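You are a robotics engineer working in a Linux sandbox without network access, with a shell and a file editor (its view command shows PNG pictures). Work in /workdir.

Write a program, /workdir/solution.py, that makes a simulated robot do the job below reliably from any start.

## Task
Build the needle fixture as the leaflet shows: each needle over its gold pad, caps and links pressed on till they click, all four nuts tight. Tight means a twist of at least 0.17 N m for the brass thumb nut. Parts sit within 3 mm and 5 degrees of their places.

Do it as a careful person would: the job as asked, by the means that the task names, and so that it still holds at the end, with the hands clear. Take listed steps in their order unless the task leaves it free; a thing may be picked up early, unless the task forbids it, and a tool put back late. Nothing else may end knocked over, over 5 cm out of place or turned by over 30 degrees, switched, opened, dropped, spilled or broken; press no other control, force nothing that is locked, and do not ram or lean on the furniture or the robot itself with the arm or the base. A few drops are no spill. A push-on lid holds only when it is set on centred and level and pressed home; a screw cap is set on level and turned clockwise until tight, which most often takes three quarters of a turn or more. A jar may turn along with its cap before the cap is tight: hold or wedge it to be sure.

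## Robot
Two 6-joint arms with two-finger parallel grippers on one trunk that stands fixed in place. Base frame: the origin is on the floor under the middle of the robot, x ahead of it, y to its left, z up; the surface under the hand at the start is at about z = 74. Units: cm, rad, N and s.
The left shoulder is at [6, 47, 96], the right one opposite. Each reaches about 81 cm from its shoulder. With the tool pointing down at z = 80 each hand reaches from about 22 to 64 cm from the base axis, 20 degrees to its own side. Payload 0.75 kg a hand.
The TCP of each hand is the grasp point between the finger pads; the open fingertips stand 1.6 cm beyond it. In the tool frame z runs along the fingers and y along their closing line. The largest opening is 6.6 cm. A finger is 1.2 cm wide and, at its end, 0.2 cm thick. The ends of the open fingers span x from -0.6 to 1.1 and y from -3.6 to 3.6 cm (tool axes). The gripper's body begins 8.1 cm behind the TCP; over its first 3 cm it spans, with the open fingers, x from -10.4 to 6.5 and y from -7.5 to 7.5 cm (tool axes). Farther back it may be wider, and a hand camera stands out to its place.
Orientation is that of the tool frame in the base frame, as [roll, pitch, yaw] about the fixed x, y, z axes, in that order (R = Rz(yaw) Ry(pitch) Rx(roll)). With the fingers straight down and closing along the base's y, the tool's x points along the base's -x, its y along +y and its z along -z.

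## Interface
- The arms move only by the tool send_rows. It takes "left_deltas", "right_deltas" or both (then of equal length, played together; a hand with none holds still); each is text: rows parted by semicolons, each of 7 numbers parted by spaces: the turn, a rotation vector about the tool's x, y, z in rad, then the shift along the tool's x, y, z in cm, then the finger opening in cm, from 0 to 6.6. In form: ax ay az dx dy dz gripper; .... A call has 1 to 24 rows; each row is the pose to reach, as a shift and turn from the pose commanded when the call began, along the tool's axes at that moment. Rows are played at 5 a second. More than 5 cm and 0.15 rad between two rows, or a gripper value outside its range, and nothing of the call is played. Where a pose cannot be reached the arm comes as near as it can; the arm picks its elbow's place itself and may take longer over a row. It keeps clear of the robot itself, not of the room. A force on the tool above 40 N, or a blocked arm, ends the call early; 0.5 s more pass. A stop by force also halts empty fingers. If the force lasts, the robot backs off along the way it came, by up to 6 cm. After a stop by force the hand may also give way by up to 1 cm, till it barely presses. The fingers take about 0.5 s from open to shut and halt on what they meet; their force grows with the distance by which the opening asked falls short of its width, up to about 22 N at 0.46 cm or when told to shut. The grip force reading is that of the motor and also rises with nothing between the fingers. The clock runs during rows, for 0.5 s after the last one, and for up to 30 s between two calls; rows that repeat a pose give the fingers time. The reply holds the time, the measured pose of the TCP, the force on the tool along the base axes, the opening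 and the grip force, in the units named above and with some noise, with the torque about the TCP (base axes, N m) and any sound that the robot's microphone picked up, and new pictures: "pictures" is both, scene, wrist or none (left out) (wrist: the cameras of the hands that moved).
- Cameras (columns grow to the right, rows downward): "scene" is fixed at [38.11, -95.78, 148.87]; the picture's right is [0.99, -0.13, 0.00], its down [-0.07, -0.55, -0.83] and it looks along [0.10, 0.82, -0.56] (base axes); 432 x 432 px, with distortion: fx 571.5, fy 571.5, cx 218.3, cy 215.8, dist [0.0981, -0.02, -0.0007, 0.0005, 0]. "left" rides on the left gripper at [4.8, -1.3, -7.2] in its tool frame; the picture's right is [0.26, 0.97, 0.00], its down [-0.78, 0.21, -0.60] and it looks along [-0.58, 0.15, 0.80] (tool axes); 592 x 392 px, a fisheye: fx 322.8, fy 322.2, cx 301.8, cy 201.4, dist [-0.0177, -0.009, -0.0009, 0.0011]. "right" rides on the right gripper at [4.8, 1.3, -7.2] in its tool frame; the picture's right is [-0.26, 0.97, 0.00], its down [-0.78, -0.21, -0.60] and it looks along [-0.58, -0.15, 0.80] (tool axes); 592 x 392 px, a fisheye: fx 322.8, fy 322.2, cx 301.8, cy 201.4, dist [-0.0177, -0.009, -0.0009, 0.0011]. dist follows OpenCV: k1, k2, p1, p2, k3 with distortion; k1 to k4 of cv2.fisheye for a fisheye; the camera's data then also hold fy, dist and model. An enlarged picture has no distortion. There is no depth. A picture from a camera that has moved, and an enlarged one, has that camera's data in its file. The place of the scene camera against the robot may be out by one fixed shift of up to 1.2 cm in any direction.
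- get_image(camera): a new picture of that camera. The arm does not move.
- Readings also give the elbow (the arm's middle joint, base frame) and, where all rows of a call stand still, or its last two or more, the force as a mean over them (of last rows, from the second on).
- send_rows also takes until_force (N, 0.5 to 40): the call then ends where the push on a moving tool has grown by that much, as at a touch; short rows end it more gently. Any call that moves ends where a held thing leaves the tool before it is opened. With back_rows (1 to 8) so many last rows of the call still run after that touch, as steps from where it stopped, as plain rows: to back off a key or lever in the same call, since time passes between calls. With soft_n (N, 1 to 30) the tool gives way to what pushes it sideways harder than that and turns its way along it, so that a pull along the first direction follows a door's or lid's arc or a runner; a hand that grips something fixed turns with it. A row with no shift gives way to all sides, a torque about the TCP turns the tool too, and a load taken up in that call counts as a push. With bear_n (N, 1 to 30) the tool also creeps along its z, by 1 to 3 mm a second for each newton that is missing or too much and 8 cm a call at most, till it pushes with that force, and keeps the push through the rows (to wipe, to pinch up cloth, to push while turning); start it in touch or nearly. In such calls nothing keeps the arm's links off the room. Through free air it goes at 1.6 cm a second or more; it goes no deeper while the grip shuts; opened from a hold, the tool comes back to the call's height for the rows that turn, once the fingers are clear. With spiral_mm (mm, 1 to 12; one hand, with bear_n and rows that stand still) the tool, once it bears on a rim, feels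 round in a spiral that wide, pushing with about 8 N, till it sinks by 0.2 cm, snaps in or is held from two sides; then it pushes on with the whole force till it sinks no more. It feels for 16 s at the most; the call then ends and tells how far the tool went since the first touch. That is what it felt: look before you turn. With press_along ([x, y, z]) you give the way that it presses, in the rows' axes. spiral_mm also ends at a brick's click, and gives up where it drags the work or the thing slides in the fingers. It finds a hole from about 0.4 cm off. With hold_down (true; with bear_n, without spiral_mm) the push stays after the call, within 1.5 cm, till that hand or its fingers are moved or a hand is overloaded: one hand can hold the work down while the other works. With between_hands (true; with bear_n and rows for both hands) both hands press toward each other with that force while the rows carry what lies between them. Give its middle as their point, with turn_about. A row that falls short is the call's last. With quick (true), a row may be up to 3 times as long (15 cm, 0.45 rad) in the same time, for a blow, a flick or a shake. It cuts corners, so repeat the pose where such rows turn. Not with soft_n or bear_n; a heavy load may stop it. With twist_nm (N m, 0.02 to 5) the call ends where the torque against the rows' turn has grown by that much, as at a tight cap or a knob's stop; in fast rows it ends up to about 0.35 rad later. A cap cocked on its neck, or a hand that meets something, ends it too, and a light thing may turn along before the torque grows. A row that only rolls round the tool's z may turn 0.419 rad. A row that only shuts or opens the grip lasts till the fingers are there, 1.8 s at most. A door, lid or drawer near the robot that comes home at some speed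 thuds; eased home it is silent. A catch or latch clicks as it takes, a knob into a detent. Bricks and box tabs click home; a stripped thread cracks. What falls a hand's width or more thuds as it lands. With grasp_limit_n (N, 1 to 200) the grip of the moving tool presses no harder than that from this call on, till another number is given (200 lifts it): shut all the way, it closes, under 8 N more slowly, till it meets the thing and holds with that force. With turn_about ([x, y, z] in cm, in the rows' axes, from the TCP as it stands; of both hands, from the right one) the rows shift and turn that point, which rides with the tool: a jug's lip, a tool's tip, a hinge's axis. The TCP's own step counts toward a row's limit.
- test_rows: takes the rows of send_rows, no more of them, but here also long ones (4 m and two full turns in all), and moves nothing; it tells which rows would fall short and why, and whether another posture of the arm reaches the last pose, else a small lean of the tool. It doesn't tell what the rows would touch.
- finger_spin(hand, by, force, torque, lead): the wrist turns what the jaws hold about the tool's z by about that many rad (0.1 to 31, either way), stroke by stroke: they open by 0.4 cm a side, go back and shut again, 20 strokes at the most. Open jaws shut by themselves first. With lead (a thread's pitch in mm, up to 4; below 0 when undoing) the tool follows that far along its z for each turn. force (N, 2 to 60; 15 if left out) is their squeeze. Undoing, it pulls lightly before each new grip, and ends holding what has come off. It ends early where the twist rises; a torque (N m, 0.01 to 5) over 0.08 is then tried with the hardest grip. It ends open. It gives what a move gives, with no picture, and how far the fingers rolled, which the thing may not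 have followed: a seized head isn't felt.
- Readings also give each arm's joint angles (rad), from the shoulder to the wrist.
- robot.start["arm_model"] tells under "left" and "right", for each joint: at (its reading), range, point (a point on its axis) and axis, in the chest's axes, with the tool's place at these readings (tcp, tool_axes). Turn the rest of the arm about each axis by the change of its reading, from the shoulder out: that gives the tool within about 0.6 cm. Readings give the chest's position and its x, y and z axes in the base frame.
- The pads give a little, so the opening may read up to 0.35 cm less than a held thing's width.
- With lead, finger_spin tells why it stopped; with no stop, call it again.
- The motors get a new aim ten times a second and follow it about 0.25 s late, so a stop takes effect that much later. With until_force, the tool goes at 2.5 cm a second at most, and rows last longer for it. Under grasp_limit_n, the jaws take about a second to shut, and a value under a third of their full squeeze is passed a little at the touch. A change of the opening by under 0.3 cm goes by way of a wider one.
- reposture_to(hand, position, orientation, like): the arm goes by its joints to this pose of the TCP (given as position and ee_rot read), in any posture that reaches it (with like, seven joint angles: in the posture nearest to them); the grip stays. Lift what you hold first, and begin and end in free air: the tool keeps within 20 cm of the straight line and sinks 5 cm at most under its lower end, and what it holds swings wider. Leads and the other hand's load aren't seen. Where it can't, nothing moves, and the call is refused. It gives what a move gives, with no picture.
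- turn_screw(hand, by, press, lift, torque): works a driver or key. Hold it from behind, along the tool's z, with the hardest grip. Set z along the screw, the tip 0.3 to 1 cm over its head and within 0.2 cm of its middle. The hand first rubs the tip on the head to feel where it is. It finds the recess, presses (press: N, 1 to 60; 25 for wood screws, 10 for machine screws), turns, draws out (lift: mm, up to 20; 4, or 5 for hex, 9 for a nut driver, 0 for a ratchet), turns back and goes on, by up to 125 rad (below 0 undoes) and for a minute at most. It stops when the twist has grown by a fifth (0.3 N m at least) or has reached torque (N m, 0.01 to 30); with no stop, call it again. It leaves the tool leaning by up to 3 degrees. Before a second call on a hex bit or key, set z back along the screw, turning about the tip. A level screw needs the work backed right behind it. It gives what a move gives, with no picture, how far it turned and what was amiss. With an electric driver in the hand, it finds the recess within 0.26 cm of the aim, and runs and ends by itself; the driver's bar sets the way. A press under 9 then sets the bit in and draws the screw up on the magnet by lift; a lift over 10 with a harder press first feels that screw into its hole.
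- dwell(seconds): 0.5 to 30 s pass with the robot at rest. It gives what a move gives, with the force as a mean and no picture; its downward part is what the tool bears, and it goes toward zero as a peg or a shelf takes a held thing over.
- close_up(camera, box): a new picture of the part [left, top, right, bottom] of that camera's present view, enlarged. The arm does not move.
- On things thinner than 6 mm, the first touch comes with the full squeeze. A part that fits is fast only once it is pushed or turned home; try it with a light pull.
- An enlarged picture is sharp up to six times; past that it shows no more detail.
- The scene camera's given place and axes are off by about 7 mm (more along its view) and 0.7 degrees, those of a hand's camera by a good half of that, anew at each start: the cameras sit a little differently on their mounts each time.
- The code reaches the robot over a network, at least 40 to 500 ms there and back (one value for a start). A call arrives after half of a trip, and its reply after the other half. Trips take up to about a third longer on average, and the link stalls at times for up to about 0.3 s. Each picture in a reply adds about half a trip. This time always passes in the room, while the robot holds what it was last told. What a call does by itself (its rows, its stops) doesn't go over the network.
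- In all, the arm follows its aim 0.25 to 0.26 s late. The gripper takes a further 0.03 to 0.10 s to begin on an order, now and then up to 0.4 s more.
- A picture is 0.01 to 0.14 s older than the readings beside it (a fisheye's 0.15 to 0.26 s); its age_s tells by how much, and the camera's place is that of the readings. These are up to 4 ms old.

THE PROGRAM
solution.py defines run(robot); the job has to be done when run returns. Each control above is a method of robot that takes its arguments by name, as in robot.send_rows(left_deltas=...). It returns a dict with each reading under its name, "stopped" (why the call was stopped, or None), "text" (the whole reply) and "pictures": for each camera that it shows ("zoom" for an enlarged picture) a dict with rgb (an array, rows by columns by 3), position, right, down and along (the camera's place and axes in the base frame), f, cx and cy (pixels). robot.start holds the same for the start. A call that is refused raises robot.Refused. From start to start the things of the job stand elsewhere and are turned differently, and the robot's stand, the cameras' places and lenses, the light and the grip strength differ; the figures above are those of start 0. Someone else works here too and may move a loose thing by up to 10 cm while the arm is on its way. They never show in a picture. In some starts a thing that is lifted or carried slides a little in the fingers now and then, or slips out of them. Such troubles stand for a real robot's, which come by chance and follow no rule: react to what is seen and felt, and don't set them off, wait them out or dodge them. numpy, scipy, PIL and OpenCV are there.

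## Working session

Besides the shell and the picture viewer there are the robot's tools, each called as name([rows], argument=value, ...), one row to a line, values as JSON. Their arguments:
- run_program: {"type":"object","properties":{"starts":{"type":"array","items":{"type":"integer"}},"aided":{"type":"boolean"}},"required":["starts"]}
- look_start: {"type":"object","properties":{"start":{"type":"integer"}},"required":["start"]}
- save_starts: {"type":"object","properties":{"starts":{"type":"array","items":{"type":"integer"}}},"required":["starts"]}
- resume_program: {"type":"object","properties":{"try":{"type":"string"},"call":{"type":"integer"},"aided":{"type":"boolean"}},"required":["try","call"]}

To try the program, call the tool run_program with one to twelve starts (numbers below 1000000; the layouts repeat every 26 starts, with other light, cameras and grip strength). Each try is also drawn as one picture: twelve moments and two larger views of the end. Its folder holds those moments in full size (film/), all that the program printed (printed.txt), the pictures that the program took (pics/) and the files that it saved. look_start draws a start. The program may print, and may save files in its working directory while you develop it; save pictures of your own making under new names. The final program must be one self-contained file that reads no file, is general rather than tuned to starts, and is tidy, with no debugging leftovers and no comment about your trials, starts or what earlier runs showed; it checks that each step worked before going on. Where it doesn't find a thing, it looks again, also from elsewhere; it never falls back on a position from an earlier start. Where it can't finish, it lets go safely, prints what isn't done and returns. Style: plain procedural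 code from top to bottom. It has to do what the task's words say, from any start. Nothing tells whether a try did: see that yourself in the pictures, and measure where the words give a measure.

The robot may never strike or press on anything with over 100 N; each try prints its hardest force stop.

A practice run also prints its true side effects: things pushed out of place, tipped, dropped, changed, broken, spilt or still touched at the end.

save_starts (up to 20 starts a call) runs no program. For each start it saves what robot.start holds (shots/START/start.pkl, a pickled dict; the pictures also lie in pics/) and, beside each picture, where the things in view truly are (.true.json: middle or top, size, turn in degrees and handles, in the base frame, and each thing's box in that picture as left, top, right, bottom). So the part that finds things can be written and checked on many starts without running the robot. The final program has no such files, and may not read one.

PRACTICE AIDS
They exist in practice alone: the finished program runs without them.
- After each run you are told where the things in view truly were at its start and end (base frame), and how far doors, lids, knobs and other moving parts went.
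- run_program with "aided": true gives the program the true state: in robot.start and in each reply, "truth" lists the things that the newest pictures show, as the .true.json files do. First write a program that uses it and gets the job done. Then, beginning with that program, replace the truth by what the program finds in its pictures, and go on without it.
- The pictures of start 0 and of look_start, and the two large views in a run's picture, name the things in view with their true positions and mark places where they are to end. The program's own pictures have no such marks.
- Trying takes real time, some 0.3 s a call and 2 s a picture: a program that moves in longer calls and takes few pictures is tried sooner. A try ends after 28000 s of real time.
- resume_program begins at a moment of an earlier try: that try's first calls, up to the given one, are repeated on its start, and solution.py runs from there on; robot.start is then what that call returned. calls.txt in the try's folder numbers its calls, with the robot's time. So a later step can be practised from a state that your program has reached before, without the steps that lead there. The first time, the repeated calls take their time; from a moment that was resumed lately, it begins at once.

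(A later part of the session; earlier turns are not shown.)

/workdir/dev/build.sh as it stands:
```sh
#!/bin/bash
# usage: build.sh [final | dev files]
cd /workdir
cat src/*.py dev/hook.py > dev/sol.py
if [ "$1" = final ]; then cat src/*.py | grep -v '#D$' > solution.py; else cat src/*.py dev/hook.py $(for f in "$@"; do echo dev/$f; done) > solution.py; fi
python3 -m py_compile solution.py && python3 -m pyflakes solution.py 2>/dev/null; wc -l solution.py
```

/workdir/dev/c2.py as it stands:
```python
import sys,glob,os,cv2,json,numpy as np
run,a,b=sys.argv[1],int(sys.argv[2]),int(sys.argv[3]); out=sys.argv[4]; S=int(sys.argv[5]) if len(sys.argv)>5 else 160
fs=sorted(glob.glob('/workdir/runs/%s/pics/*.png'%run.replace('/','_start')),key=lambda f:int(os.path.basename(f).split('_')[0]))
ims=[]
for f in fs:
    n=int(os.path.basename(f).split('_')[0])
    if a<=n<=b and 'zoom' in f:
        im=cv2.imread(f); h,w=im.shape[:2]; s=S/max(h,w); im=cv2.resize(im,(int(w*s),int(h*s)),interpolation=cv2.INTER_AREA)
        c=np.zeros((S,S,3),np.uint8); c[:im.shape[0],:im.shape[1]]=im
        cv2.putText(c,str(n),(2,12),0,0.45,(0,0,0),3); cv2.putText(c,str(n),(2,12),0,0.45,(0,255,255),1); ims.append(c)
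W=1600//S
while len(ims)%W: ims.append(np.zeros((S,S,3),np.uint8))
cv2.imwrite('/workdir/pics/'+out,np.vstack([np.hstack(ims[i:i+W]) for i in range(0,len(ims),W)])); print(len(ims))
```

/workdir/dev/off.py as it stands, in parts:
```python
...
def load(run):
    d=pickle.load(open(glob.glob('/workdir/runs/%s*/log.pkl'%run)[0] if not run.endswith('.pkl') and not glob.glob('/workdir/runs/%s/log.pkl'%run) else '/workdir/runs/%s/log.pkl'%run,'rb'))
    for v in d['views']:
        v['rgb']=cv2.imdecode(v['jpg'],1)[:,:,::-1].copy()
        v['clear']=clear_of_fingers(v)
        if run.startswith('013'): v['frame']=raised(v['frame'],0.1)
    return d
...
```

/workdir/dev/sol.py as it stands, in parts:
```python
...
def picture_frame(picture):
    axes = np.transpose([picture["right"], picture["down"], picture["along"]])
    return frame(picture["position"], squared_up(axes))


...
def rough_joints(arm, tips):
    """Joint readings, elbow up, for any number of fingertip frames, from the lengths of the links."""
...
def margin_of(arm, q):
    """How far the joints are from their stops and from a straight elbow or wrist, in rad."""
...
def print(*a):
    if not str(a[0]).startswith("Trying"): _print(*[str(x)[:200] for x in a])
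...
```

```bash
cd /workdir/dev; ./build.sh >/dev/null; cat off.py | head -40; cat > h1.py <<'E'
from c3 import *
import os
d=load(sorted(os.path.basename(f) for f in glob.glob('/workdir/runs/031_*'))[0]); b=d['bench']; arm=b['arms'][0]
print(arm['range'].T, arm['points'])
arm['errors']=arm['errors']*0
for n in (764,768,777,783,788,793,798,803,808,812,816,826,831,840,849,857,892,927):
    p=json.load(open('/workdir/runs/033_start124/pics/%d_zoom.json'%n)); tip=picture_frame(p)@arm['tip']; q=rough_joints(arm,tip)
    print(n,tip[:3,3].round(1),tip[:3,2].round(2),q.round(2),margin_of(arm,q).round(2))
E
python3 h1.py; grep -n close_up ../runs/033_start124/calls.txt | tail -26 | tr '\n' ';'
```

```text
import sys, pickle, time, glob, json
sys.path.insert(0,'/workdir/dev')
import os
os.environ["OPENBLAS_NUM_THREADS"]="1"
from sol import *
from builtins import print
cv2.setNumThreads(1)
from vis import show, plot, scatter
np.set_printoptions(precision=3, suppress=True, linewidth=170)
def load(run):
    d=pickle.load(open(glob.glob('/workdir/runs/%s*/log.pkl'%run)[0] if not run.endswith('.pkl') and not glob.glob('/workdir/runs/%s/log.pkl'%run) else '/workdir/runs/%s/log.pkl'%run,'rb'))
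    for v in d['views']:
        v['rgb']=cv2.imdecode(v['jpg'],1)[:,:,::-1].copy()
        v['clear']=clear_of_fingers(v)
        if run.startswith('013'): v['frame']=raised(v['frame'],0.1)
    return d
def sm(v):
    if 'smooth' not in v: v['smooth']=cv2.GaussianBlur(v['rgb'].astype(np.float32),(0,0),0.8)
    return v
def dots_on(v,P,col=(255,0,255),im=None,r=1):
    im=v['rgb'].copy() if im is None else im
    for u in project(v,np.asarray(P)[:,:3]):
        if abs(u).max()<5000: cv2.circle(im,(int(u[0]*16),int(u[1]*16)),int(r*16),col,-1,cv2.LINE_AA,4)
    return im
def label(im,t):
    im=im.copy(); cv2.putText(im,str(t),(3,14),0,0.5,(0,0,0),3); cv2.putText(im,str(t),(3,14),0,0.5,(255,255,0),1); return im
[[-3.054 -1.815  0.035 -3.054 -1.833 -3.054]
 [ 3.054  1.222  3.107  3.054  2.199  3.054]] [[  6.01 -47.02  91.19]
 [  6.01 -47.02  95.99]
 [ 14.59 -36.1  123.24]
 [ 26.91 -20.41 124.59]
 [ 33.08 -12.56 125.27]
 [ 32.97 -12.7  114.79]]
764 [ 47.  -21.5  86.3] [ 0.13 -0.29 -0.95] [ 0.69  0.6   1.33 -0.33  1.32  0.3 ] 0.61
768 [ 50.5 -28.3  81.2] [-0.01  0.21 -0.98] [ 0.31  0.57  1.53  0.24  0.99 -1.51] 0.64
777 [46.8  1.5 84. ] [ 0.76 -0.15 -0.63] [ 1.13  1.    0.89 -0.94  1.19 -3.06] -0.08
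783 [47.7  1.6 85.4] [ 0.71 -0.28 -0.65] [ 1.13  1.24  0.36 -0.87  1.49 -2.75] -0.19
788 [47.4  1.  84.9] [ 0.69 -0.3  -0.66] [ 1.12  1.23  0.38 -0.85  1.51 -2.63] -0.17
793 [47.3  0.9 85.2] [ 0.68 -0.3  -0.66] [ 1.12  1.25  0.33 -0.84  1.54 -2.6 ] -0.22
798 [47.2  0.3 84.1] [ 0.66 -0.31 -0.68] [ 1.11  1.24  0.38 -0.82  1.53 -2.47] -0.17
803 [47.   0.1 84.1] [ 0.64 -0.32 -0.7 ] [ 1.11  1.25  0.34 -0.79  1.56 -2.37] -0.21
808 [46.4 -0.3 83.5] [ 0.62 -0.34 -0.71] [ 1.11  1.24  0.36 -0.77  1.57 -2.25] -0.19
812 [46.7 -0.8 83.4] [ 0.59 -0.34 -0.73] [ 1.1   1.24  0.36 -0.75  1.58 -2.2 ] -0.19
816 [43.4  2.3 91. ] [ 0.63 -0.24 -0.74] [ 1.16  1.17  0.25 -0.74  1.66 -2.2 ] -0.3
826 [ 34.3 -13.3  86.4] [ 0.71 -0.48 -0.51] [ 1.29  0.65  1.61 -0.97  1.45 -1.11] 0.57
831 [36.5 13.  93.9] [ 0.98  0.09 -0.16] [ 1.41  1.1   0.69 -1.46  1.29  1.5 ] 0.11
840 [34.9  5.7 86.9] [ 0.34 -0.11 -0.93] [ 1.2   1.16  0.26 -0.37  1.7  -0.48] -0.29
849 [33.1  3.7 89.6] [ 0.38 -0.22 -0.9 ] [ 1.25  1.1   0.3  -0.46  1.81 -0.58] -0.25
857 [32.9  2.  88.8] [ 0.41 -0.27 -0.87] [ 1.25  0.96  0.63 -0.49  1.68 -0.56] 0.08
892 [ 37.7   2.  102.6] [ 0.88 -0.06 -0.48] [ 1.33  0.62  1.1  -1.09  1.35 -1.89] 0.55
927 [33.9  2.7 90.7] [ 0.36 -0.12 -0.93] [ 1.2   0.85  0.73 -0.39  1.55 -0.4 ] 0.18
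704:704 1349.3 s close_up;706:706 1352.5 s close_up;708:708 1357.3 s close_up;716:716 1379.9 s close_up;722:722 1386.8 s close_up;727:727 1391.7 s close_up;732:732 1396.4 s close_up;737:737 1401.3 s close_up;742:742 1406.7 s close_up;747:747 1411.6 s close_up;751:751 1416.0 s close_up;755:755 1427.7 s close_up;764:764 1456.8 s close_up;769:769 1472.7 s close_up;778:778 1503.6 s close_up;786:786 1536.0 s close_up;794:794 1569.9 s close_up;802:802 1603.9 s close_up;810:810 1638.2 s close_up;819:819 1673.3 s close_up;827:827 1704.6 s close_up;837:837 1741.6 s close_up;841:841 1754.1 s close_up;849:849 1787.1 s close_up;857:857 1820.6 s close_up;861:861 1832.1 s close_up;
```

```bash
cd /workdir; python3 dev/c2.py 033/134 790 935 a.png 160; python3 dev/c2.py 033/136 700 1040 b.png 120
```

```text
40
104
```

View /workdir/pics/a.png

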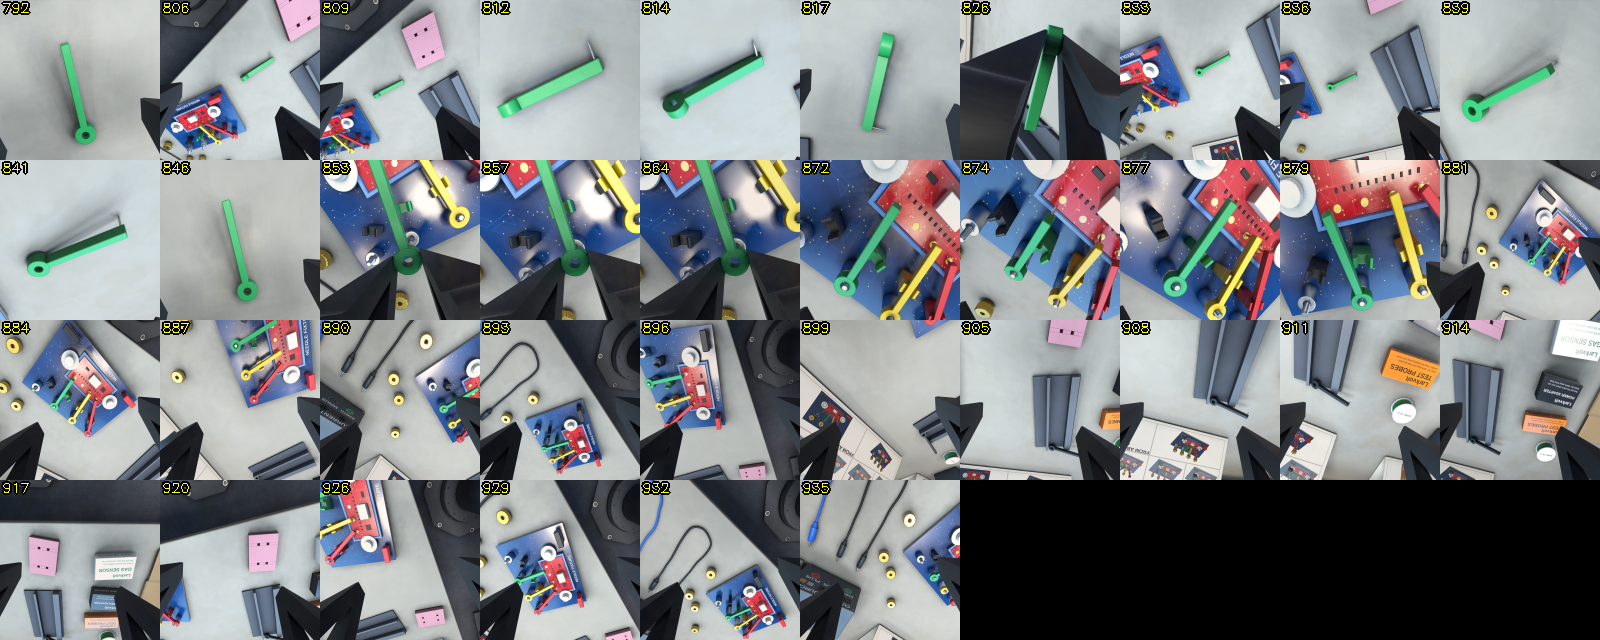

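```bash
cd /workdir; python3 dev/c2.py 033/134 846 879 a.png 400; cat src/50_shapes.py | sed -n 150,402p; cat dev/c4.py; cat src/03_parts.py
```

```text
8
def evidence(view, colour):
    """Edges and colour in one picture, blank where fingers are."""
    layers = np.dstack([edge_field(view["rgb"]), likeness(view["rgb"], colour) - 0.5])
    return (layers * (view["clear"] > 0.008)[..., None]).astype(np.float32)


def spot(view, shape, rest, centre, radius):
    """Likely poses of a shape that rests so, within radius of centre, each with a score."""
    pose = resting(shape, rest)
    edges = edges_from(shape, pose, np.array([0.01, 0.01, 1000.0]))
    blanks = run_on(shape, pose, edges)
    scale = np.clip(32 / radius_of(shape), 5, 8)
    half = int(radius_of(shape) * scale) + 2
    low = np.asarray(centre)[:2] - radius - half / scale
    _, pixels = from_above(view, low, low + 2 * (radius + half / scale), np.median(edges[:, 2]), scale)
    shrink = np.median(np.linalg.norm(np.diff(pixels[::8], axis=1), axis=2))
    flat = {"rgb": sample(softened(view, 0.4 * shrink), pixels), "clear": sample(view["clear"], pixels)}
    layers = cv2.GaussianBlur(evidence(flat, shape["colour"]), (0, 0), 0.7)
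    rows, columns = np.nonzero(layers[half:-half, half:-half, 2] > 0.2)
    if len(rows) < 12:
        return []
    first = np.maximum([rows.min() - half, columns.min() - half], 0)
    layers = layers[first[0]:rows.max() + 3 * half, first[1]:columns.max() + 3 * half]
    size = [fft.next_fast_len(n, real=True) for n in layers.shape[:2]]
    spectrum = fft.rfft2(layers.transpose(2, 0, 1), size)
    period = shape["period"] if rest[0] % np.pi == 0 and rest[1] % np.pi == 0 else 2 * np.pi
    score = np.zeros(np.subtract(layers.shape[:2], 2 * half), np.float32)
    turn = score.copy()
    core, weights = apply(pose, core_of(shape)), balanced(doubled(edges[:, 3:]))
    for yaw in np.linspace(0, period, int(period * radius_of(shape) * scale / 2.2) + 1, endpoint=False):
        R, kernel = rot_z(yaw), np.zeros((2 * half + 1, 2 * half + 1, 3), np.float32)
        expected = np.c_[doubled((edges[:, 3:] @ R.T)[:, 1::-1]), np.zeros(len(edges))]
        for points, values in ((edges[:, :3], expected * weights[:, None]), (core, np.array([0, 0, 0.3 / len(core)]))):
            i, j = half - np.round((points @ R.T)[:, :2] * scale).astype(int).T
            np.add.at(kernel, (i, j), values)
        match = fft.irfft2((spectrum * fft.rfft2(kernel.transpose(2, 0, 1), size)).sum(axis=0), size)
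        match = match[2 * half:len(layers), 2 * half:layers.shape[1]]
        turn[match > score] = yaw
        score = np.maximum(score, match)
    found = []
    for i, j in np.argwhere((score == cv2.dilate(score, np.ones((7, 7)))) & (score > 0.38)):
        R = rot_z(turn[i, j])
        spots = ((blanks[:, :3] @ R.T)[:, :2] * scale + [i + half, j + half])[:, ::-1]
        found.append((score[i, j] - running_on(layers, spots, (blanks[:, 3:] @ R.T)[:, 1::-1]),
                      flat_frame(*(low + (first + [i, j] + half) / scale), 0, turn[i, j]) @ pose))
    return found


def running_on(layers, pixels, directions):
    """The penalty for edges of the shape's colour that show along these blank lines."""
    if not len(pixels):
        return 0.0
    seen = sample(layers, pixels[None])[0]
    coloured = np.clip(0.25 + 2.5 * (seen[:, 2] > -0.2).mean(), 0, 1)
    return 0.5 * coloured * max(0.0, (seen[:, :2] * doubled(directions)).sum(axis=1).mean())


def pixel_motion(view, points, centre):
    """Pixels of points, and how they move with a shift and a turn about centre."""
    pixels = project(view, points)
    by_shift = np.stack([project(view, points + 1e-3 * e) - pixels for e in np.eye(3)], axis=2) / 1e-3
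    return pixels, np.concatenate([by_shift, np.cross((points - centre)[:, None], by_shift)], axis=2)


def nudged(pose, centre, step):
    R = rot(step[3:])
    return frame(centre + R @ (pose[:3, 3] - centre) + step[:3], R @ pose[:3, :3])


def agreement(cut, layers, shape, pose, steps):
    """How well edges and colour agree with the shape at each of some steps away from pose."""
    centre = apply(pose, middle_of(shape))
    edges = edges_from(shape, pose, cut["frame"][:3, 3])
    pixels, motion = pixel_motion(cut, np.r_[edges[:, :3], apply(pose, core_of(shape))], centre)
    count = len(edges)
    expected = doubled((motion[:count, :, :3] @ edges[:, 3:, None])[..., 0])
    seen = sample(layers, pixels + (steps @ motion.reshape(-1, 6).T).reshape(len(steps), -1, 2))
    clear = shown(cut, pixels, 0.008)
    weights = balanced(expected)
    return ((seen[:, :count, :2] * expected).sum(axis=2) @ weights / max(clear[:count] @ weights, cut["least"]),
            seen[:, count:, 2].sum(axis=1) / max(clear[count:].sum(), 0.4 * (len(pixels) - count)) + 0.5)


def hunt(cuts, shape, pose, spread, blurs=(3.0, 3.0, 2.0, 1.2, 1.2, 0.6), count=250):
    """A random search that closes in on the pose that agrees best; spread may be a matrix."""
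    root = np.diag(spread) if np.ndim(spread) == 1 else spread
    for blur in blurs:
        steps = RANDOM.normal(size=(count, len(root))) @ root
        steps[0] = 0
        score = 0
        for cut in cuts:
            if blur not in cut:
                cut[blur] = cv2.GaussianBlur(cut["layers"], (0, 0), blur)
            edges, colour = agreement(cut, cut[blur], shape, pose, steps)
            score = score + edges + 0.25 * colour
        best = steps[np.argsort(-score)[:count // 14]]
        step = best[:count // 40].mean(axis=0)
        pose = nudged(pose, apply(pose, middle_of(shape)), step)
        root = np.linalg.qr(np.r_[(best - step) / np.sqrt(len(best)), 0.3 * root], mode="r")
    return pose


def fit(cuts, shape, pose, prior, spread, reaches=(5, 3, 2, 2)):
    """Lays the shape's edges on those of the pictures, within spread of the pose prior; spread may be a matrix."""
    middle, root = middle_of(shape), np.diag(spread) if np.ndim(spread) == 1 else spread
    for reach in reaches:
        centre = apply(pose, middle)
        off = np.r_[centre - apply(prior, middle), rot_vector(pose[:3, :3] @ prior[:3, :3].T)] @ np.linalg.pinv(root)
        rows, gaps = [], []
        for cut in cuts:
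            edges = edges_from(shape, pose, cut["frame"][:3, 3])
            found_at, across, found = find_edges(cut, edges, reach)
            pixels, motion = pixel_motion(cut, edges[:, :3], centre)
            found &= shown(cut, pixels, 0.008)
            rows.append((across[:, None] @ motion)[found, 0] @ root.T)
            gaps.append(((found_at - pixels) * across).sum(axis=1)[found])
        rows, gaps, step = np.concatenate(rows), np.concatenate(gaps), np.zeros(len(root))
        for _ in range(4):
            weight = 2.0 / np.sqrt((1 + ((gaps - rows @ step) / (reach / 4)) ** 2) * (1 + len(gaps) / len(cuts)))
            step = np.linalg.lstsq(np.r_[rows * weight[:, None], np.eye(len(root))],
                                   np.r_[gaps * weight, -off], rcond=None)[0]
        pose = nudged(pose, centre, step @ root)
    return pose


def cuts_around(views, shape, pose, extra, scale):
    cuts = [cut_out(view, apply(pose, middle_of(shape)), radius_of(shape) + extra, scale) for view in views]
    return [dict(cut, layers=evidence(cut, shape["colour"])) for cut in cuts]


def rate(cuts, shape, pose):
    """The share of the shape's edges, and of its colour, that the pictures show."""
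    return np.mean([agreement(cut, cut["layers"], shape, pose, np.zeros((1, 6))) for cut in cuts], axis=0)[:, 0]


def traced(view, edges):
    """The pixels of edges, and their directions there."""
    pixels = project(view, edges[:, :3])
    return pixels, project(view, edges[:, :3] + 0.01 * edges[:, 3:]) - pixels


def gleam(view, shape, pose):
    """What an arm's needle, seen from the side, adds to its merit: a thin line, bright against anything dark."""
    foot = np.array([shape["solids"][2][0], 0, 0])
    way = apply(inv(pose), view["frame"][:3, 3]) - foot
    side = np.cross(way, [0, 0, 1]) / np.linalg.norm(way)
    across, down = np.mgrid[-0.5:0.51:0.05, 0.3:1.01:0.1][..., None]
    pixels = project(view, apply(pose, (foot + across * side - down * [0, 0, 1]).reshape(-1, 3)))
    if np.linalg.norm(side) < 0.85 or not shown(view, pixels).all():
        return 0.0
    level = np.log(sample(view["rgb"], pixels[None])[0] + 10.0).mean(axis=1).reshape(len(across), -1)
    steps = np.array([level[5:-5] - level[:-10], level[5:-5] - level[10:]])
    bright, dark = [np.median((sign * steps).min(axis=0), axis=1).max() for sign in (1, -1)]
    return np.interp(max(bright, min(dark, 0.2)), [0.0, 0.1, 0.27, 0.8], [-0.12, 0.0, 0.0, 0.18])


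def merit_of(views, kind, pose):
    """How sure it is that a part lies at pose: its edges and colour show, end where it ends, and it is borne.

    A nut on its head shows most edges of an upright one, so an upright one has to agree clearly better.
    """
    shape = SHAPES[kind]
    cuts = cuts_around(views, shape, pose, 0.8 * radius_of(shape), np.clip(100 / radius_of(shape), 18, 30))
    shares = np.array([rate([cut], shape, pose) for cut in cuts])
    merit = shares[:, 0].mean() - 0.8 * max(0.0, 0.5 - shares[:, 1].max())
    for cut in cuts:
        edges = edges_from(shape, pose, cut["frame"][:3, 3])
        merit -= running_on(cut["layers"], *traced(cut, run_on(shape, pose, edges))) / len(cuts)
        if "arm" in kind:
            pixels, directions = traced(cut, lengthwise(pose, edges))
            bar = (sample(cut["layers"], pixels[None])[0, :, :2] * doubled(directions)).sum()
            bar /= max(1, shown(cut, pixels, 0.008).sum())
            merit += (0.4 * min(0.15, bar - 0.6) + gleam(cut, shape, pose)) / len(cuts)
    if kind == "nut" and pose[2, 2] > 0.9:
        upended = make_out(views, kind, [pose @ frame(2 * middle_of(shape), rot([np.pi, 0, 0]))], 0.3)
        merit -= np.interp(merit - merit_of(views, kind, upended), [0.1, 0.16], [0.4, 0.0])
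    lowest = apply(pose, body_of(shape))[:, 2].min() - TABLE
    steep = abs(pose[2, 0]) - 0.72 if "arm" in kind else 0.0
    return merit - 0.2 * max(0.0, -0.5 - lowest, lowest - 5.5, 5 * steep)


def rolled(pose, angle):
    """A needle arm's pose turned about its bar."""
    return pose @ frame((0, 0, 0.44), rot([angle, 0, 0])) @ frame((0, 0, -0.44))


def wrong_way_up(view, shape, pose):
    """Whether the view shows a needle on an arm's upper face, or none on its lower face."""
    root = shape["solids"][2][0]
    way = apply(inv(pose), view["frame"][:3, 3]) - [root, 0, 0.44]
    x, y = np.mgrid[-1.3:0.11:0.05, -0.12:0.13:0.04].reshape(2, -1)
    pixels = project(view, apply(pose, np.c_[root + x, y, np.full(x.size, 0.44 + 0.42 * np.sign(way[2]))]))
    if abs(way[2]) < 0.7 * np.linalg.norm(way) or not shown(view, pixels).all():
        return False
    level = np.log(sample(softened(view, 0.04 * view["f"] / np.linalg.norm(way)), pixels[None])[0] + 10.0)
    blotch = np.percentile(np.abs(level - np.median(level, axis=0)).max(axis=1)[x > -0.15], 70)
    note("    blotch %.2f up %.2f" % (blotch, way[2] / np.linalg.norm(way)))  #D
    return blotch > 0.2 if way[2] > 0 else blotch < 0.1


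def best_of(cuts, shape, poses):
    return max(poses, key=lambda pose: rate(cuts, shape, pose) @ [1, 0.3])


def make_out(views, kind, guesses, slack, depth=0.0, tilt=0.0):
    """The pose of a part that agrees best with the views, from some guesses."""
    shape = SHAPES[kind]
    scale = np.clip(75 / radius_of(shape), 14, 28)
    cuts = cuts_around(views, shape, guesses[0], 2.5 * slack + depth + 1.0, scale)
    turn = 0.08 if shape["period"] or lean_of(guesses[0]) > 0.3 else 0.0
    search = np.array([slack, slack, depth, tilt, tilt, turn])
    rough = best_of(cuts, shape, [hunt(cuts, shape, guess, search) for guess in guesses])
    cuts = cuts_around(views, shape, rough, 0.4, 1.6 * scale)
    return fit(cuts, shape, rough, guesses[0], search * [10, 10, 2, 2, 2, 5] + [0, 0, 0.07, 0.003, 0.003, 0])


def make_out_askew(views, kind, guess):
    """The same for a part that is tilted any way from the guess."""
    shape = SHAPES[kind]
    middle, body, most = apply(guess, middle_of(shape)), body_of(shape), min(0.8, 1.6 / radius_of(shape))
    starts = [nudged(guess, middle, share * most * np.array([0, 0, 0, np.cos(way), np.sin(way), 0]))
              for share in (0.4, 1.0) for way in np.arange(8) * np.pi / 4]
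    starts = [raised(start, apply(guess, body)[:, 2].min() - apply(start, body)[:, 2].min()) for start in starts]
    search, scale = np.repeat([0.35, 0.25 * most], 3), np.clip(45 / radius_of(shape), 10, 20)
    cuts = cuts_around(views, shape, guess, 2.5, scale)
    rough = best_of(cuts, shape, [hunt(cuts, shape, start, search, (3.0, 3.0, 2.0, 1.2, 0.6)) for start in starts])
    cuts = cuts_around(views, shape, rough, 1.0, 2 * scale)
    rough = best_of(cuts, shape, [hunt(cuts, shape, rough, search / 2) for _ in range(2)])
    return fit(cuts, shape, rough, rough, 2 * search)


def make_out_arm(views, kind, guess, rolls):
    """The same for a needle arm, which may lie at any height and slant and on any side."""
    shape = SHAPES[kind]
    middle = apply(guess, middle_of(shape))
    back = (views[0]["frame"][:3, 3] - middle) / (views[0]["frame"][2, 3] - middle[2])
    cuts = cuts_around(views, shape, guess, 3.0, 11)
    search = np.r_[np.diag([0.3, 0.3, 0.1, 0.2, 0.2, 0.08]), [np.r_[0.5 * back, 0, 0, 0]]]
    flipped = nudged(guess, middle, np.array([0, 0, 0, 0, 0, np.pi]))
    starts = [shifted(pose, height * back) for pose in (guess, flipped) for height in (0.0, 1.0)]
    rough = best_of(cuts, shape, [hunt(cuts, shape, start, search) for start in starts])
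    cuts = cuts_around(views, shape, rough, 2.0, 22)
    starts = [rolled(rough, angle) for angle in np.linspace(0, 2 * np.pi, rolls, endpoint=False)]
    starts += [shifted(rolled(guess, angle), height * back) for height in (-0.5, 0.0, 0.5)
               for angle in np.linspace(0, 2 * np.pi, min(rolls, 2), endpoint=False)]
    poses = []
    for start in starts:
        search = np.r_[np.diag([0.12, 0.12, 0.05, 0.03, 0.03, 0.02]), [np.r_[0.15 * back, 0, 0, 0]],
                       [np.r_[0, 0, 0, 0.25 * start[:3, 0]]]]
        pose = hunt(cuts, shape, start, search, (3.0, 2.0, 1.2, 0.6))
        poses.append(fit(cuts, shape, pose, pose, np.array([1, 1, 1, 0.3, 0.3, 0.3])))
    doubts = [0.08 * sum(wrong_way_up(cut, shape, pose) for cut in cuts) - 0.02 * pose[2, 2] for pose in poses]
    return poses[np.argmax([rate(cuts, shape, pose) @ [1, 0.3] for pose in poses] - np.array(doubts))]
from c3 import *
d=load('031_start114'); like=[v for v in d['views'] if v['tag']=='check pillar'][0]
def try_(v,plate,kind,goal,hs):
    s=sight_plate(v,plate,True)
    if s is None: print('no sight'); return
    seen=v['frame']@inv(s['frame']); v=dict(seen_from(v,plate@s['frame']),least=0.5); seen=plate
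    out=[]
    for h in hs:
        pose=make_out([v],kind,[raised(seen@goal,h)],0.1,0.15 if h else 0); out.append((round(merit_of([v],kind,pose),2),frame_step(inv(seen@goal)@pose)[:3].round(2)))
    print(v['n'],[o[0] for o in out],max(out,key=lambda o:o[0]))
    if kind=='nut':
        pose=make_out([v],kind,[upended(sh,seen@goal)],0.15,0.2); print('  flipped',merit_of([v],kind,pose),apply(inv(seen@goal)@pose,middle_of(sh))-middle_of(sh))
for n in (426,428,430,487,489,491):
    try_(pic('032_start107',n,like),flat_frame(43.7,-15.4,PLATE_TOP,np.radians(-22)),'pillar',flat_frame(*STEPS[6][1]),np.arange(0,4,0.5))
for n in (979,1037,1082):
    try_(pic('032_start128',n,like),flat_frame(43.2,-14,PLATE_TOP,np.radians(-8)),'nut',flat_frame(*STEPS[15][1]),[0,0.01,0.3])
try_(pic('032_start128',880,like),flat_frame(43.2,-14,PLATE_TOP,np.radians(-8)),'nut',flat_frame(*STEPS[14][1]),[0,0.01,0.3])

# The parts.  A solid is (x, y, bottom, top, radius) or (x, y, bottom, top, half along x, half along y);
# a mark is an outline on one: (x, y, z, radius) or (x, y, z, half along x, half along y).
# "period" is the turn about z after which a part looks the same; "rests" are (roll, pitch, height) as it may lie.
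QUARTER = np.pi / 2
SHAPES = {
    "nest": {"colour": "blue", "count": 1, "period": np.pi, "rests": [(0, 0, 0)],
             "solids": [(0, 0, 0, 1.24, 4.75, 2.83), (5.6, 0, 0, 1.24, 0.935), (-5.6, 0, 0, 1.24, 0.935)],
             "marks": [(0, 0, 1.24, 4.35, 2.5), (5.6, 0, 1.24, 0.33), (-5.6, 0, 1.24, 0.33)]},
    "board": {"colour": "red", "count": 1, "period": 2 * np.pi, "rests": [(0, 0, 0)],
              "solids": [(0, 0, 0, 0.16, 4.3, 2.39), (0, -0.9, 0.16, 1.64, 1.09, 0.735)],
              "marks": [(x, 1.6, 0.17, 0.295) for x in (-3, -1, 1, 3)]},
    "cap": {"colour": "white", "count": 2, "period": 0, "rests": [(0, 0, 0), (0, 2.04, 0), (0, np.pi, 0)],
            "solids": [(0, 0, 0, 0.25, 1.6), (0, 0, 0.25, 1.68, 0.785)], "marks": []},
    "pillar": {"colour": "steel", "count": 4, "period": 0, "rests": [(0, 0, 0), (0, QUARTER, 0)],
               "solids": [(0, 0, 0.07, 2.33, 0.79), (0, 0, 0, 2.4, 0.72)],
               "marks": [(0, 0, 2.4, 0.37), (0, 0, 0, 0.37)]},
    "nut": {"colour": "brass", "count": 4, "period": 0, "rests": [(0, 0, 0), (0, QUARTER, 0), (0, np.pi, 0)],
            "solids": [(0, 0, 0.82, 1.85, 1.19), (0, 0, 0, 0.82, 0.82)],
            "marks": [(0, 0, 1.93, 1.07), (0, 0, 1.93, 0.335), (0, 0, 0, 0.335)]},
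}
for COLOUR in ("red", "black"):
    SHAPES[COLOUR + " link"] = {
        "colour": COLOUR, "count": 1, "period": np.pi,
        "rests": [(0, 0, 0), (QUARTER, 0, 0), (np.pi, 0, 0), (0, QUARTER, 0)],
        "solids": [(0, 0, 1.2, 2.95, 1.45, 0.53), (0.95, 0, 0, 1.18, 0.15), (-0.95, 0, 0, 1.18, 0.15)],
        "marks": [(0, 0, 3.05, 1.33, 0.39)]}
for COLOUR, LENGTH in (("red", 8.1), ("yellow", 7.02), ("green", 7.02), ("black", 8.1)):
    SHAPES[COLOUR + " arm"] = {
        "colour": COLOUR, "count": 1, "period": 2 * np.pi,
        "rests": [(0, -0.16, 0), (0, 0, 0.9), (QUARTER, 0.07, 0), (0, -0.55, 0)],
        "solids": [(0, 0, 0, 0.89, 0.895), ((LENGTH + 0.85) / 2, 0, 0.02, 0.86, (LENGTH - 0.85) / 2, 0.285),
                   (LENGTH - 0.28, 0, -1.19, 0.02, 0.09)],
        "marks": [(0, 0, 0.89, 0.34), (0, 0, 0, 0.34)]}
# Ranges of log(red / green), log(blue / green) and log(brightness) for each colour.
COLOURS = {
    "red": [(0.4, 3), (-0.15, 0.6), (3, 6)], "yellow": [(-0.05, 0.35), (-2, -0.3), (3.5, 6)],
    "brass": [(-0.05, 0.4), (-2, -0.25), (3.5, 6)], "green": [(-2, -0.35), (-0.8, -0.08), (3, 6)],
    "blue": [(-0.7, -0.18), (0.07, 0.7), (4.4, 6)], "black": [(-0.25, 0.1), (-0.1, 0.3), (0, 4.7)],
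    "white": [(-0.15, 0.08), (-0.08, 0.15), (5.0, 6)], "steel": [(-0.25, 0.1), (-0.1, 0.3), (4.0, 6)],
}
RANDOM = np.random.default_rng(0)
```

View /workdir/pics/a.png

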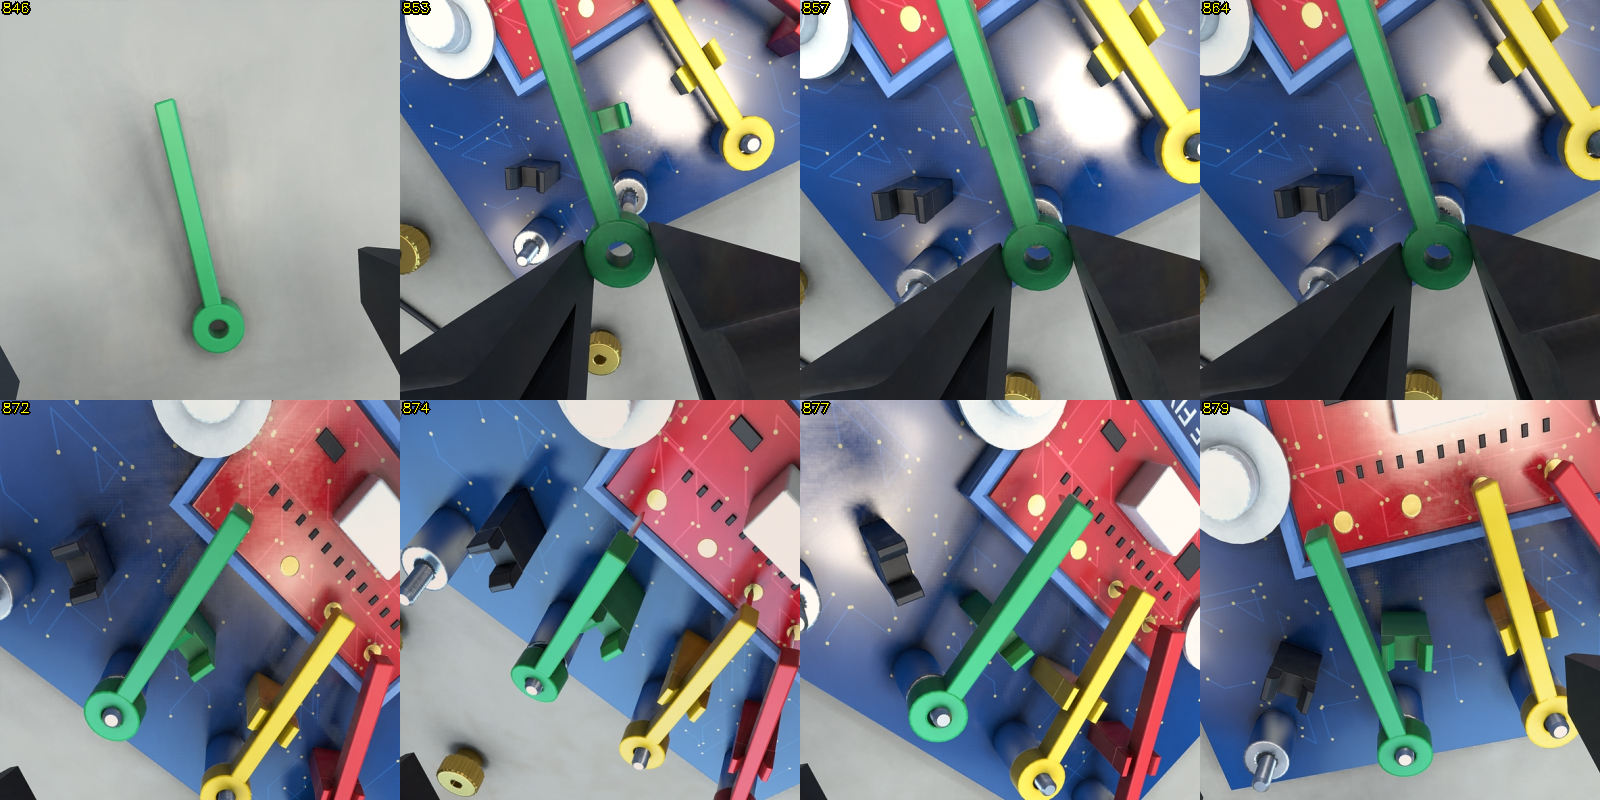

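View /workdir/pics/b.png

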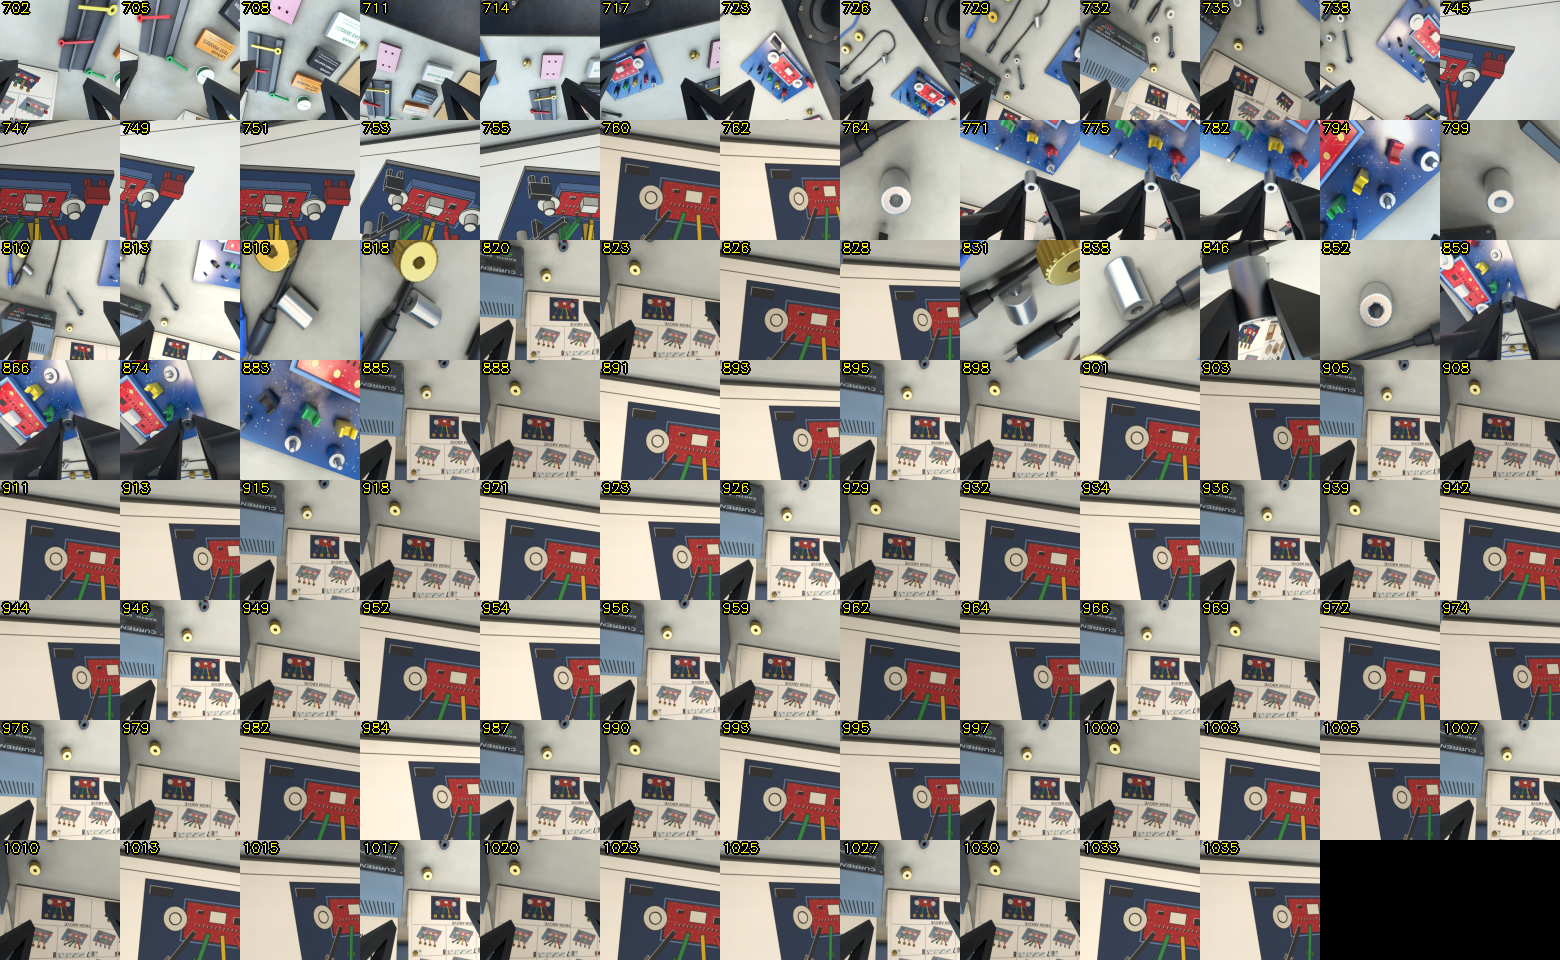

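View /workdir/runs/033_start136/film.png

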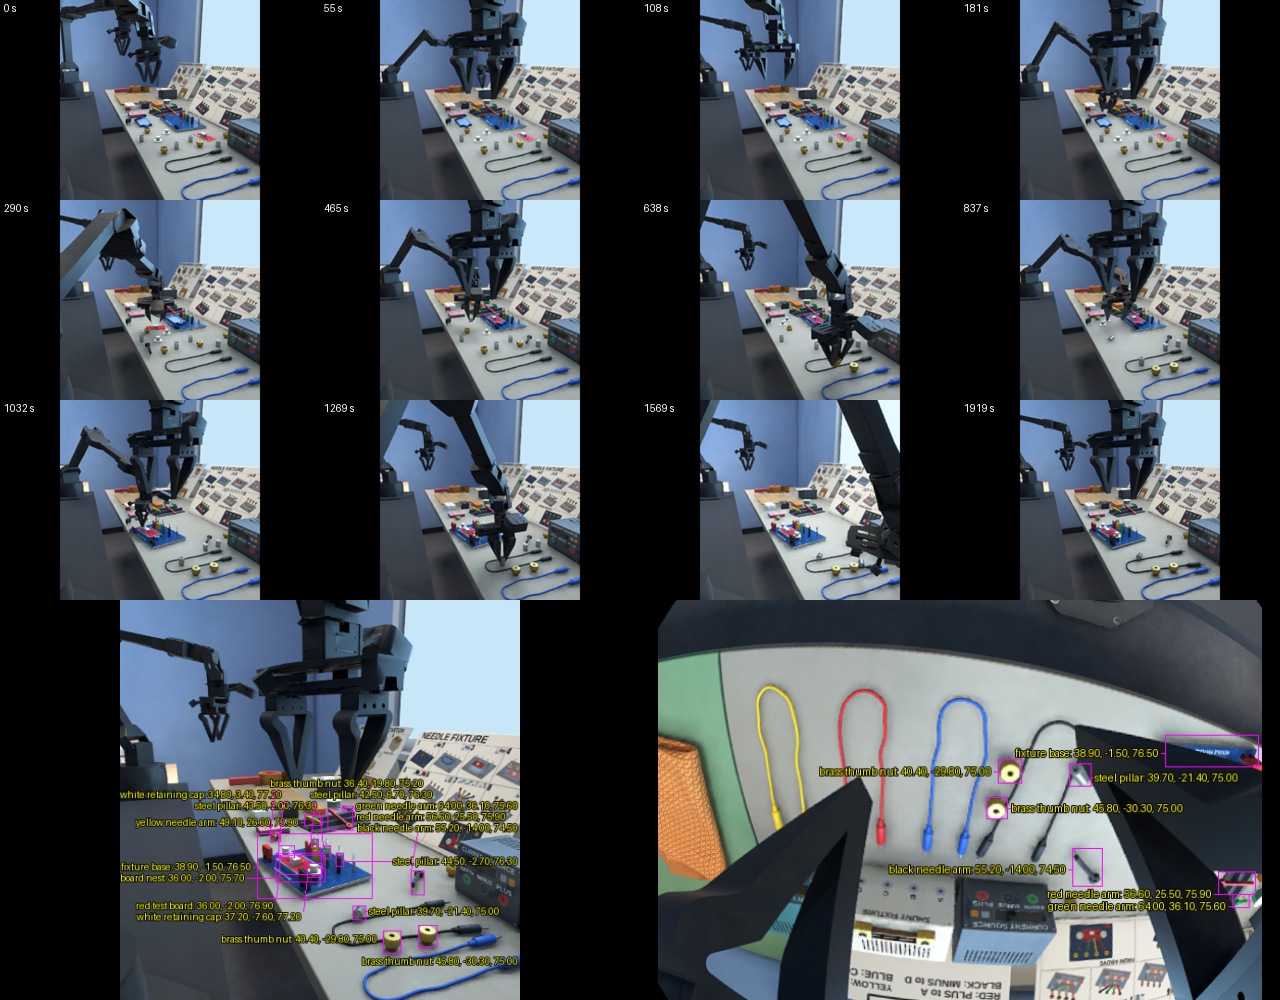

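View /workdir/runs/033_start138/film.png

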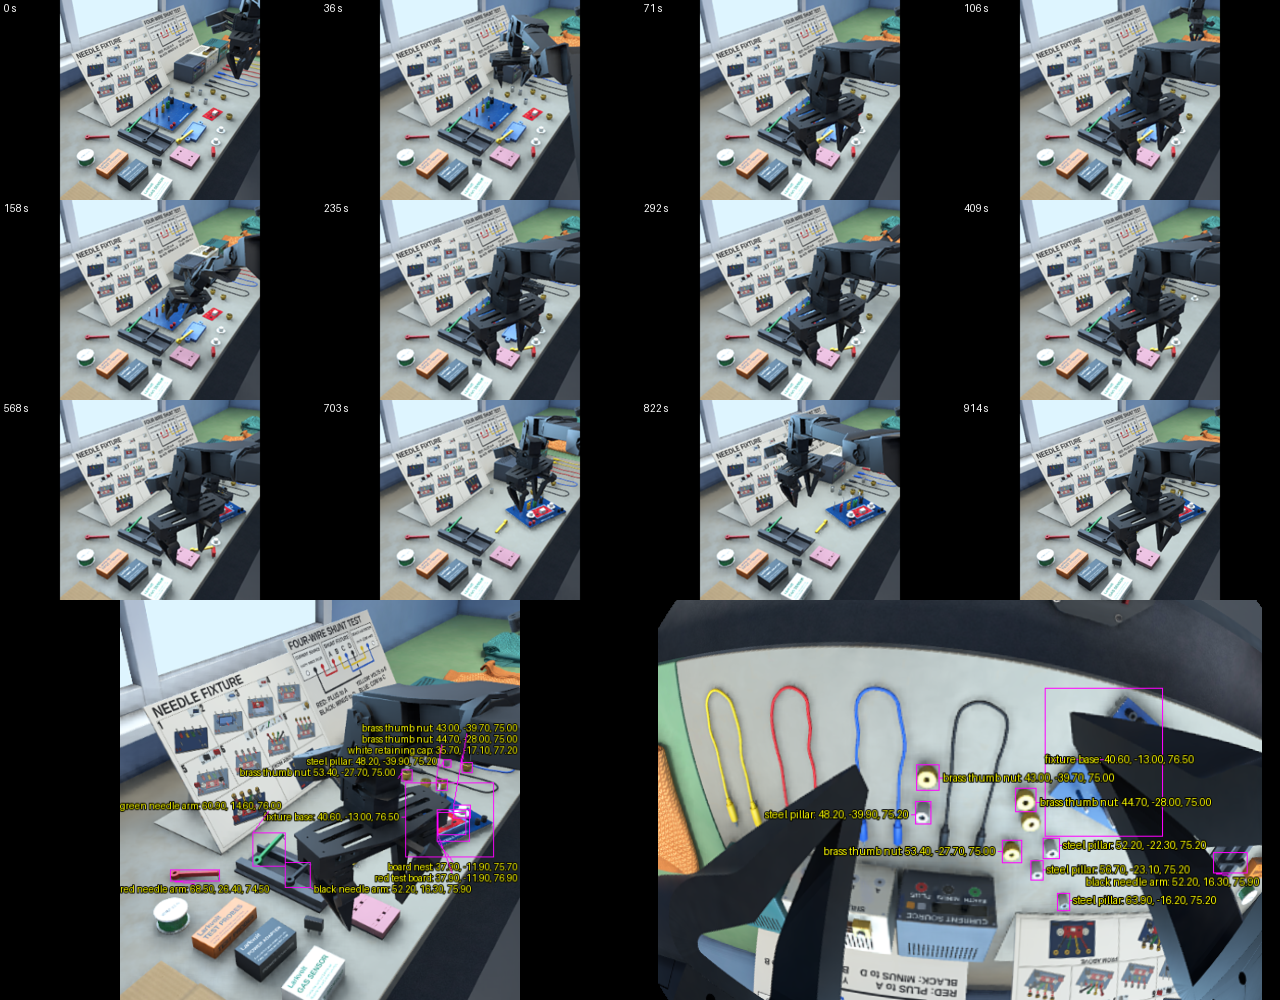

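View /workdir/runs/033_start142/film.png

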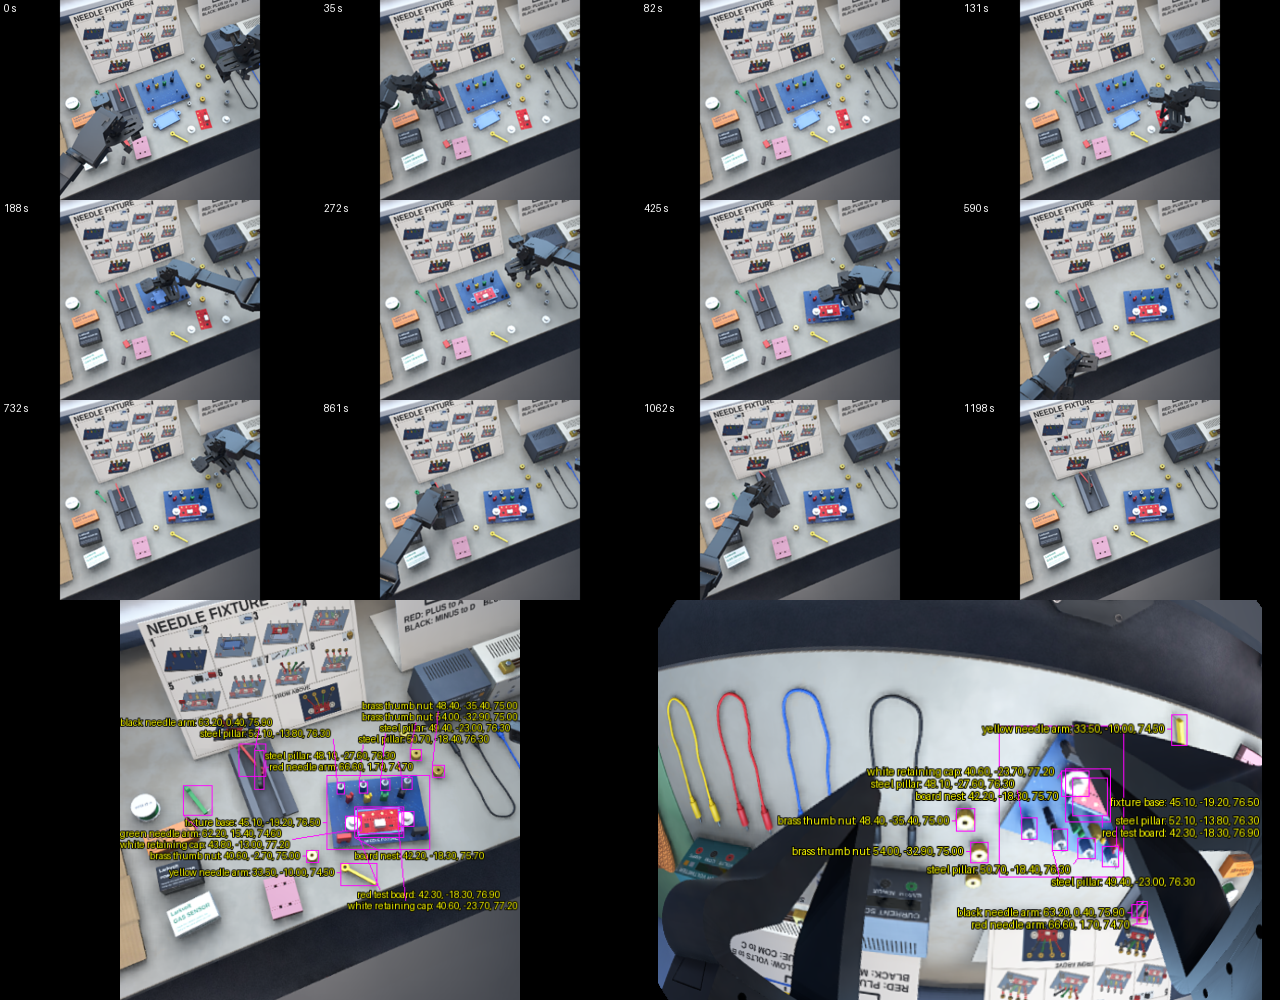

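```bash
cd /workdir; python3 dev/c2.py 033/138 425 600 a.png 160; python3 dev/c2.py 033/142 530 700 b.png 200
```

```text
50
40
```

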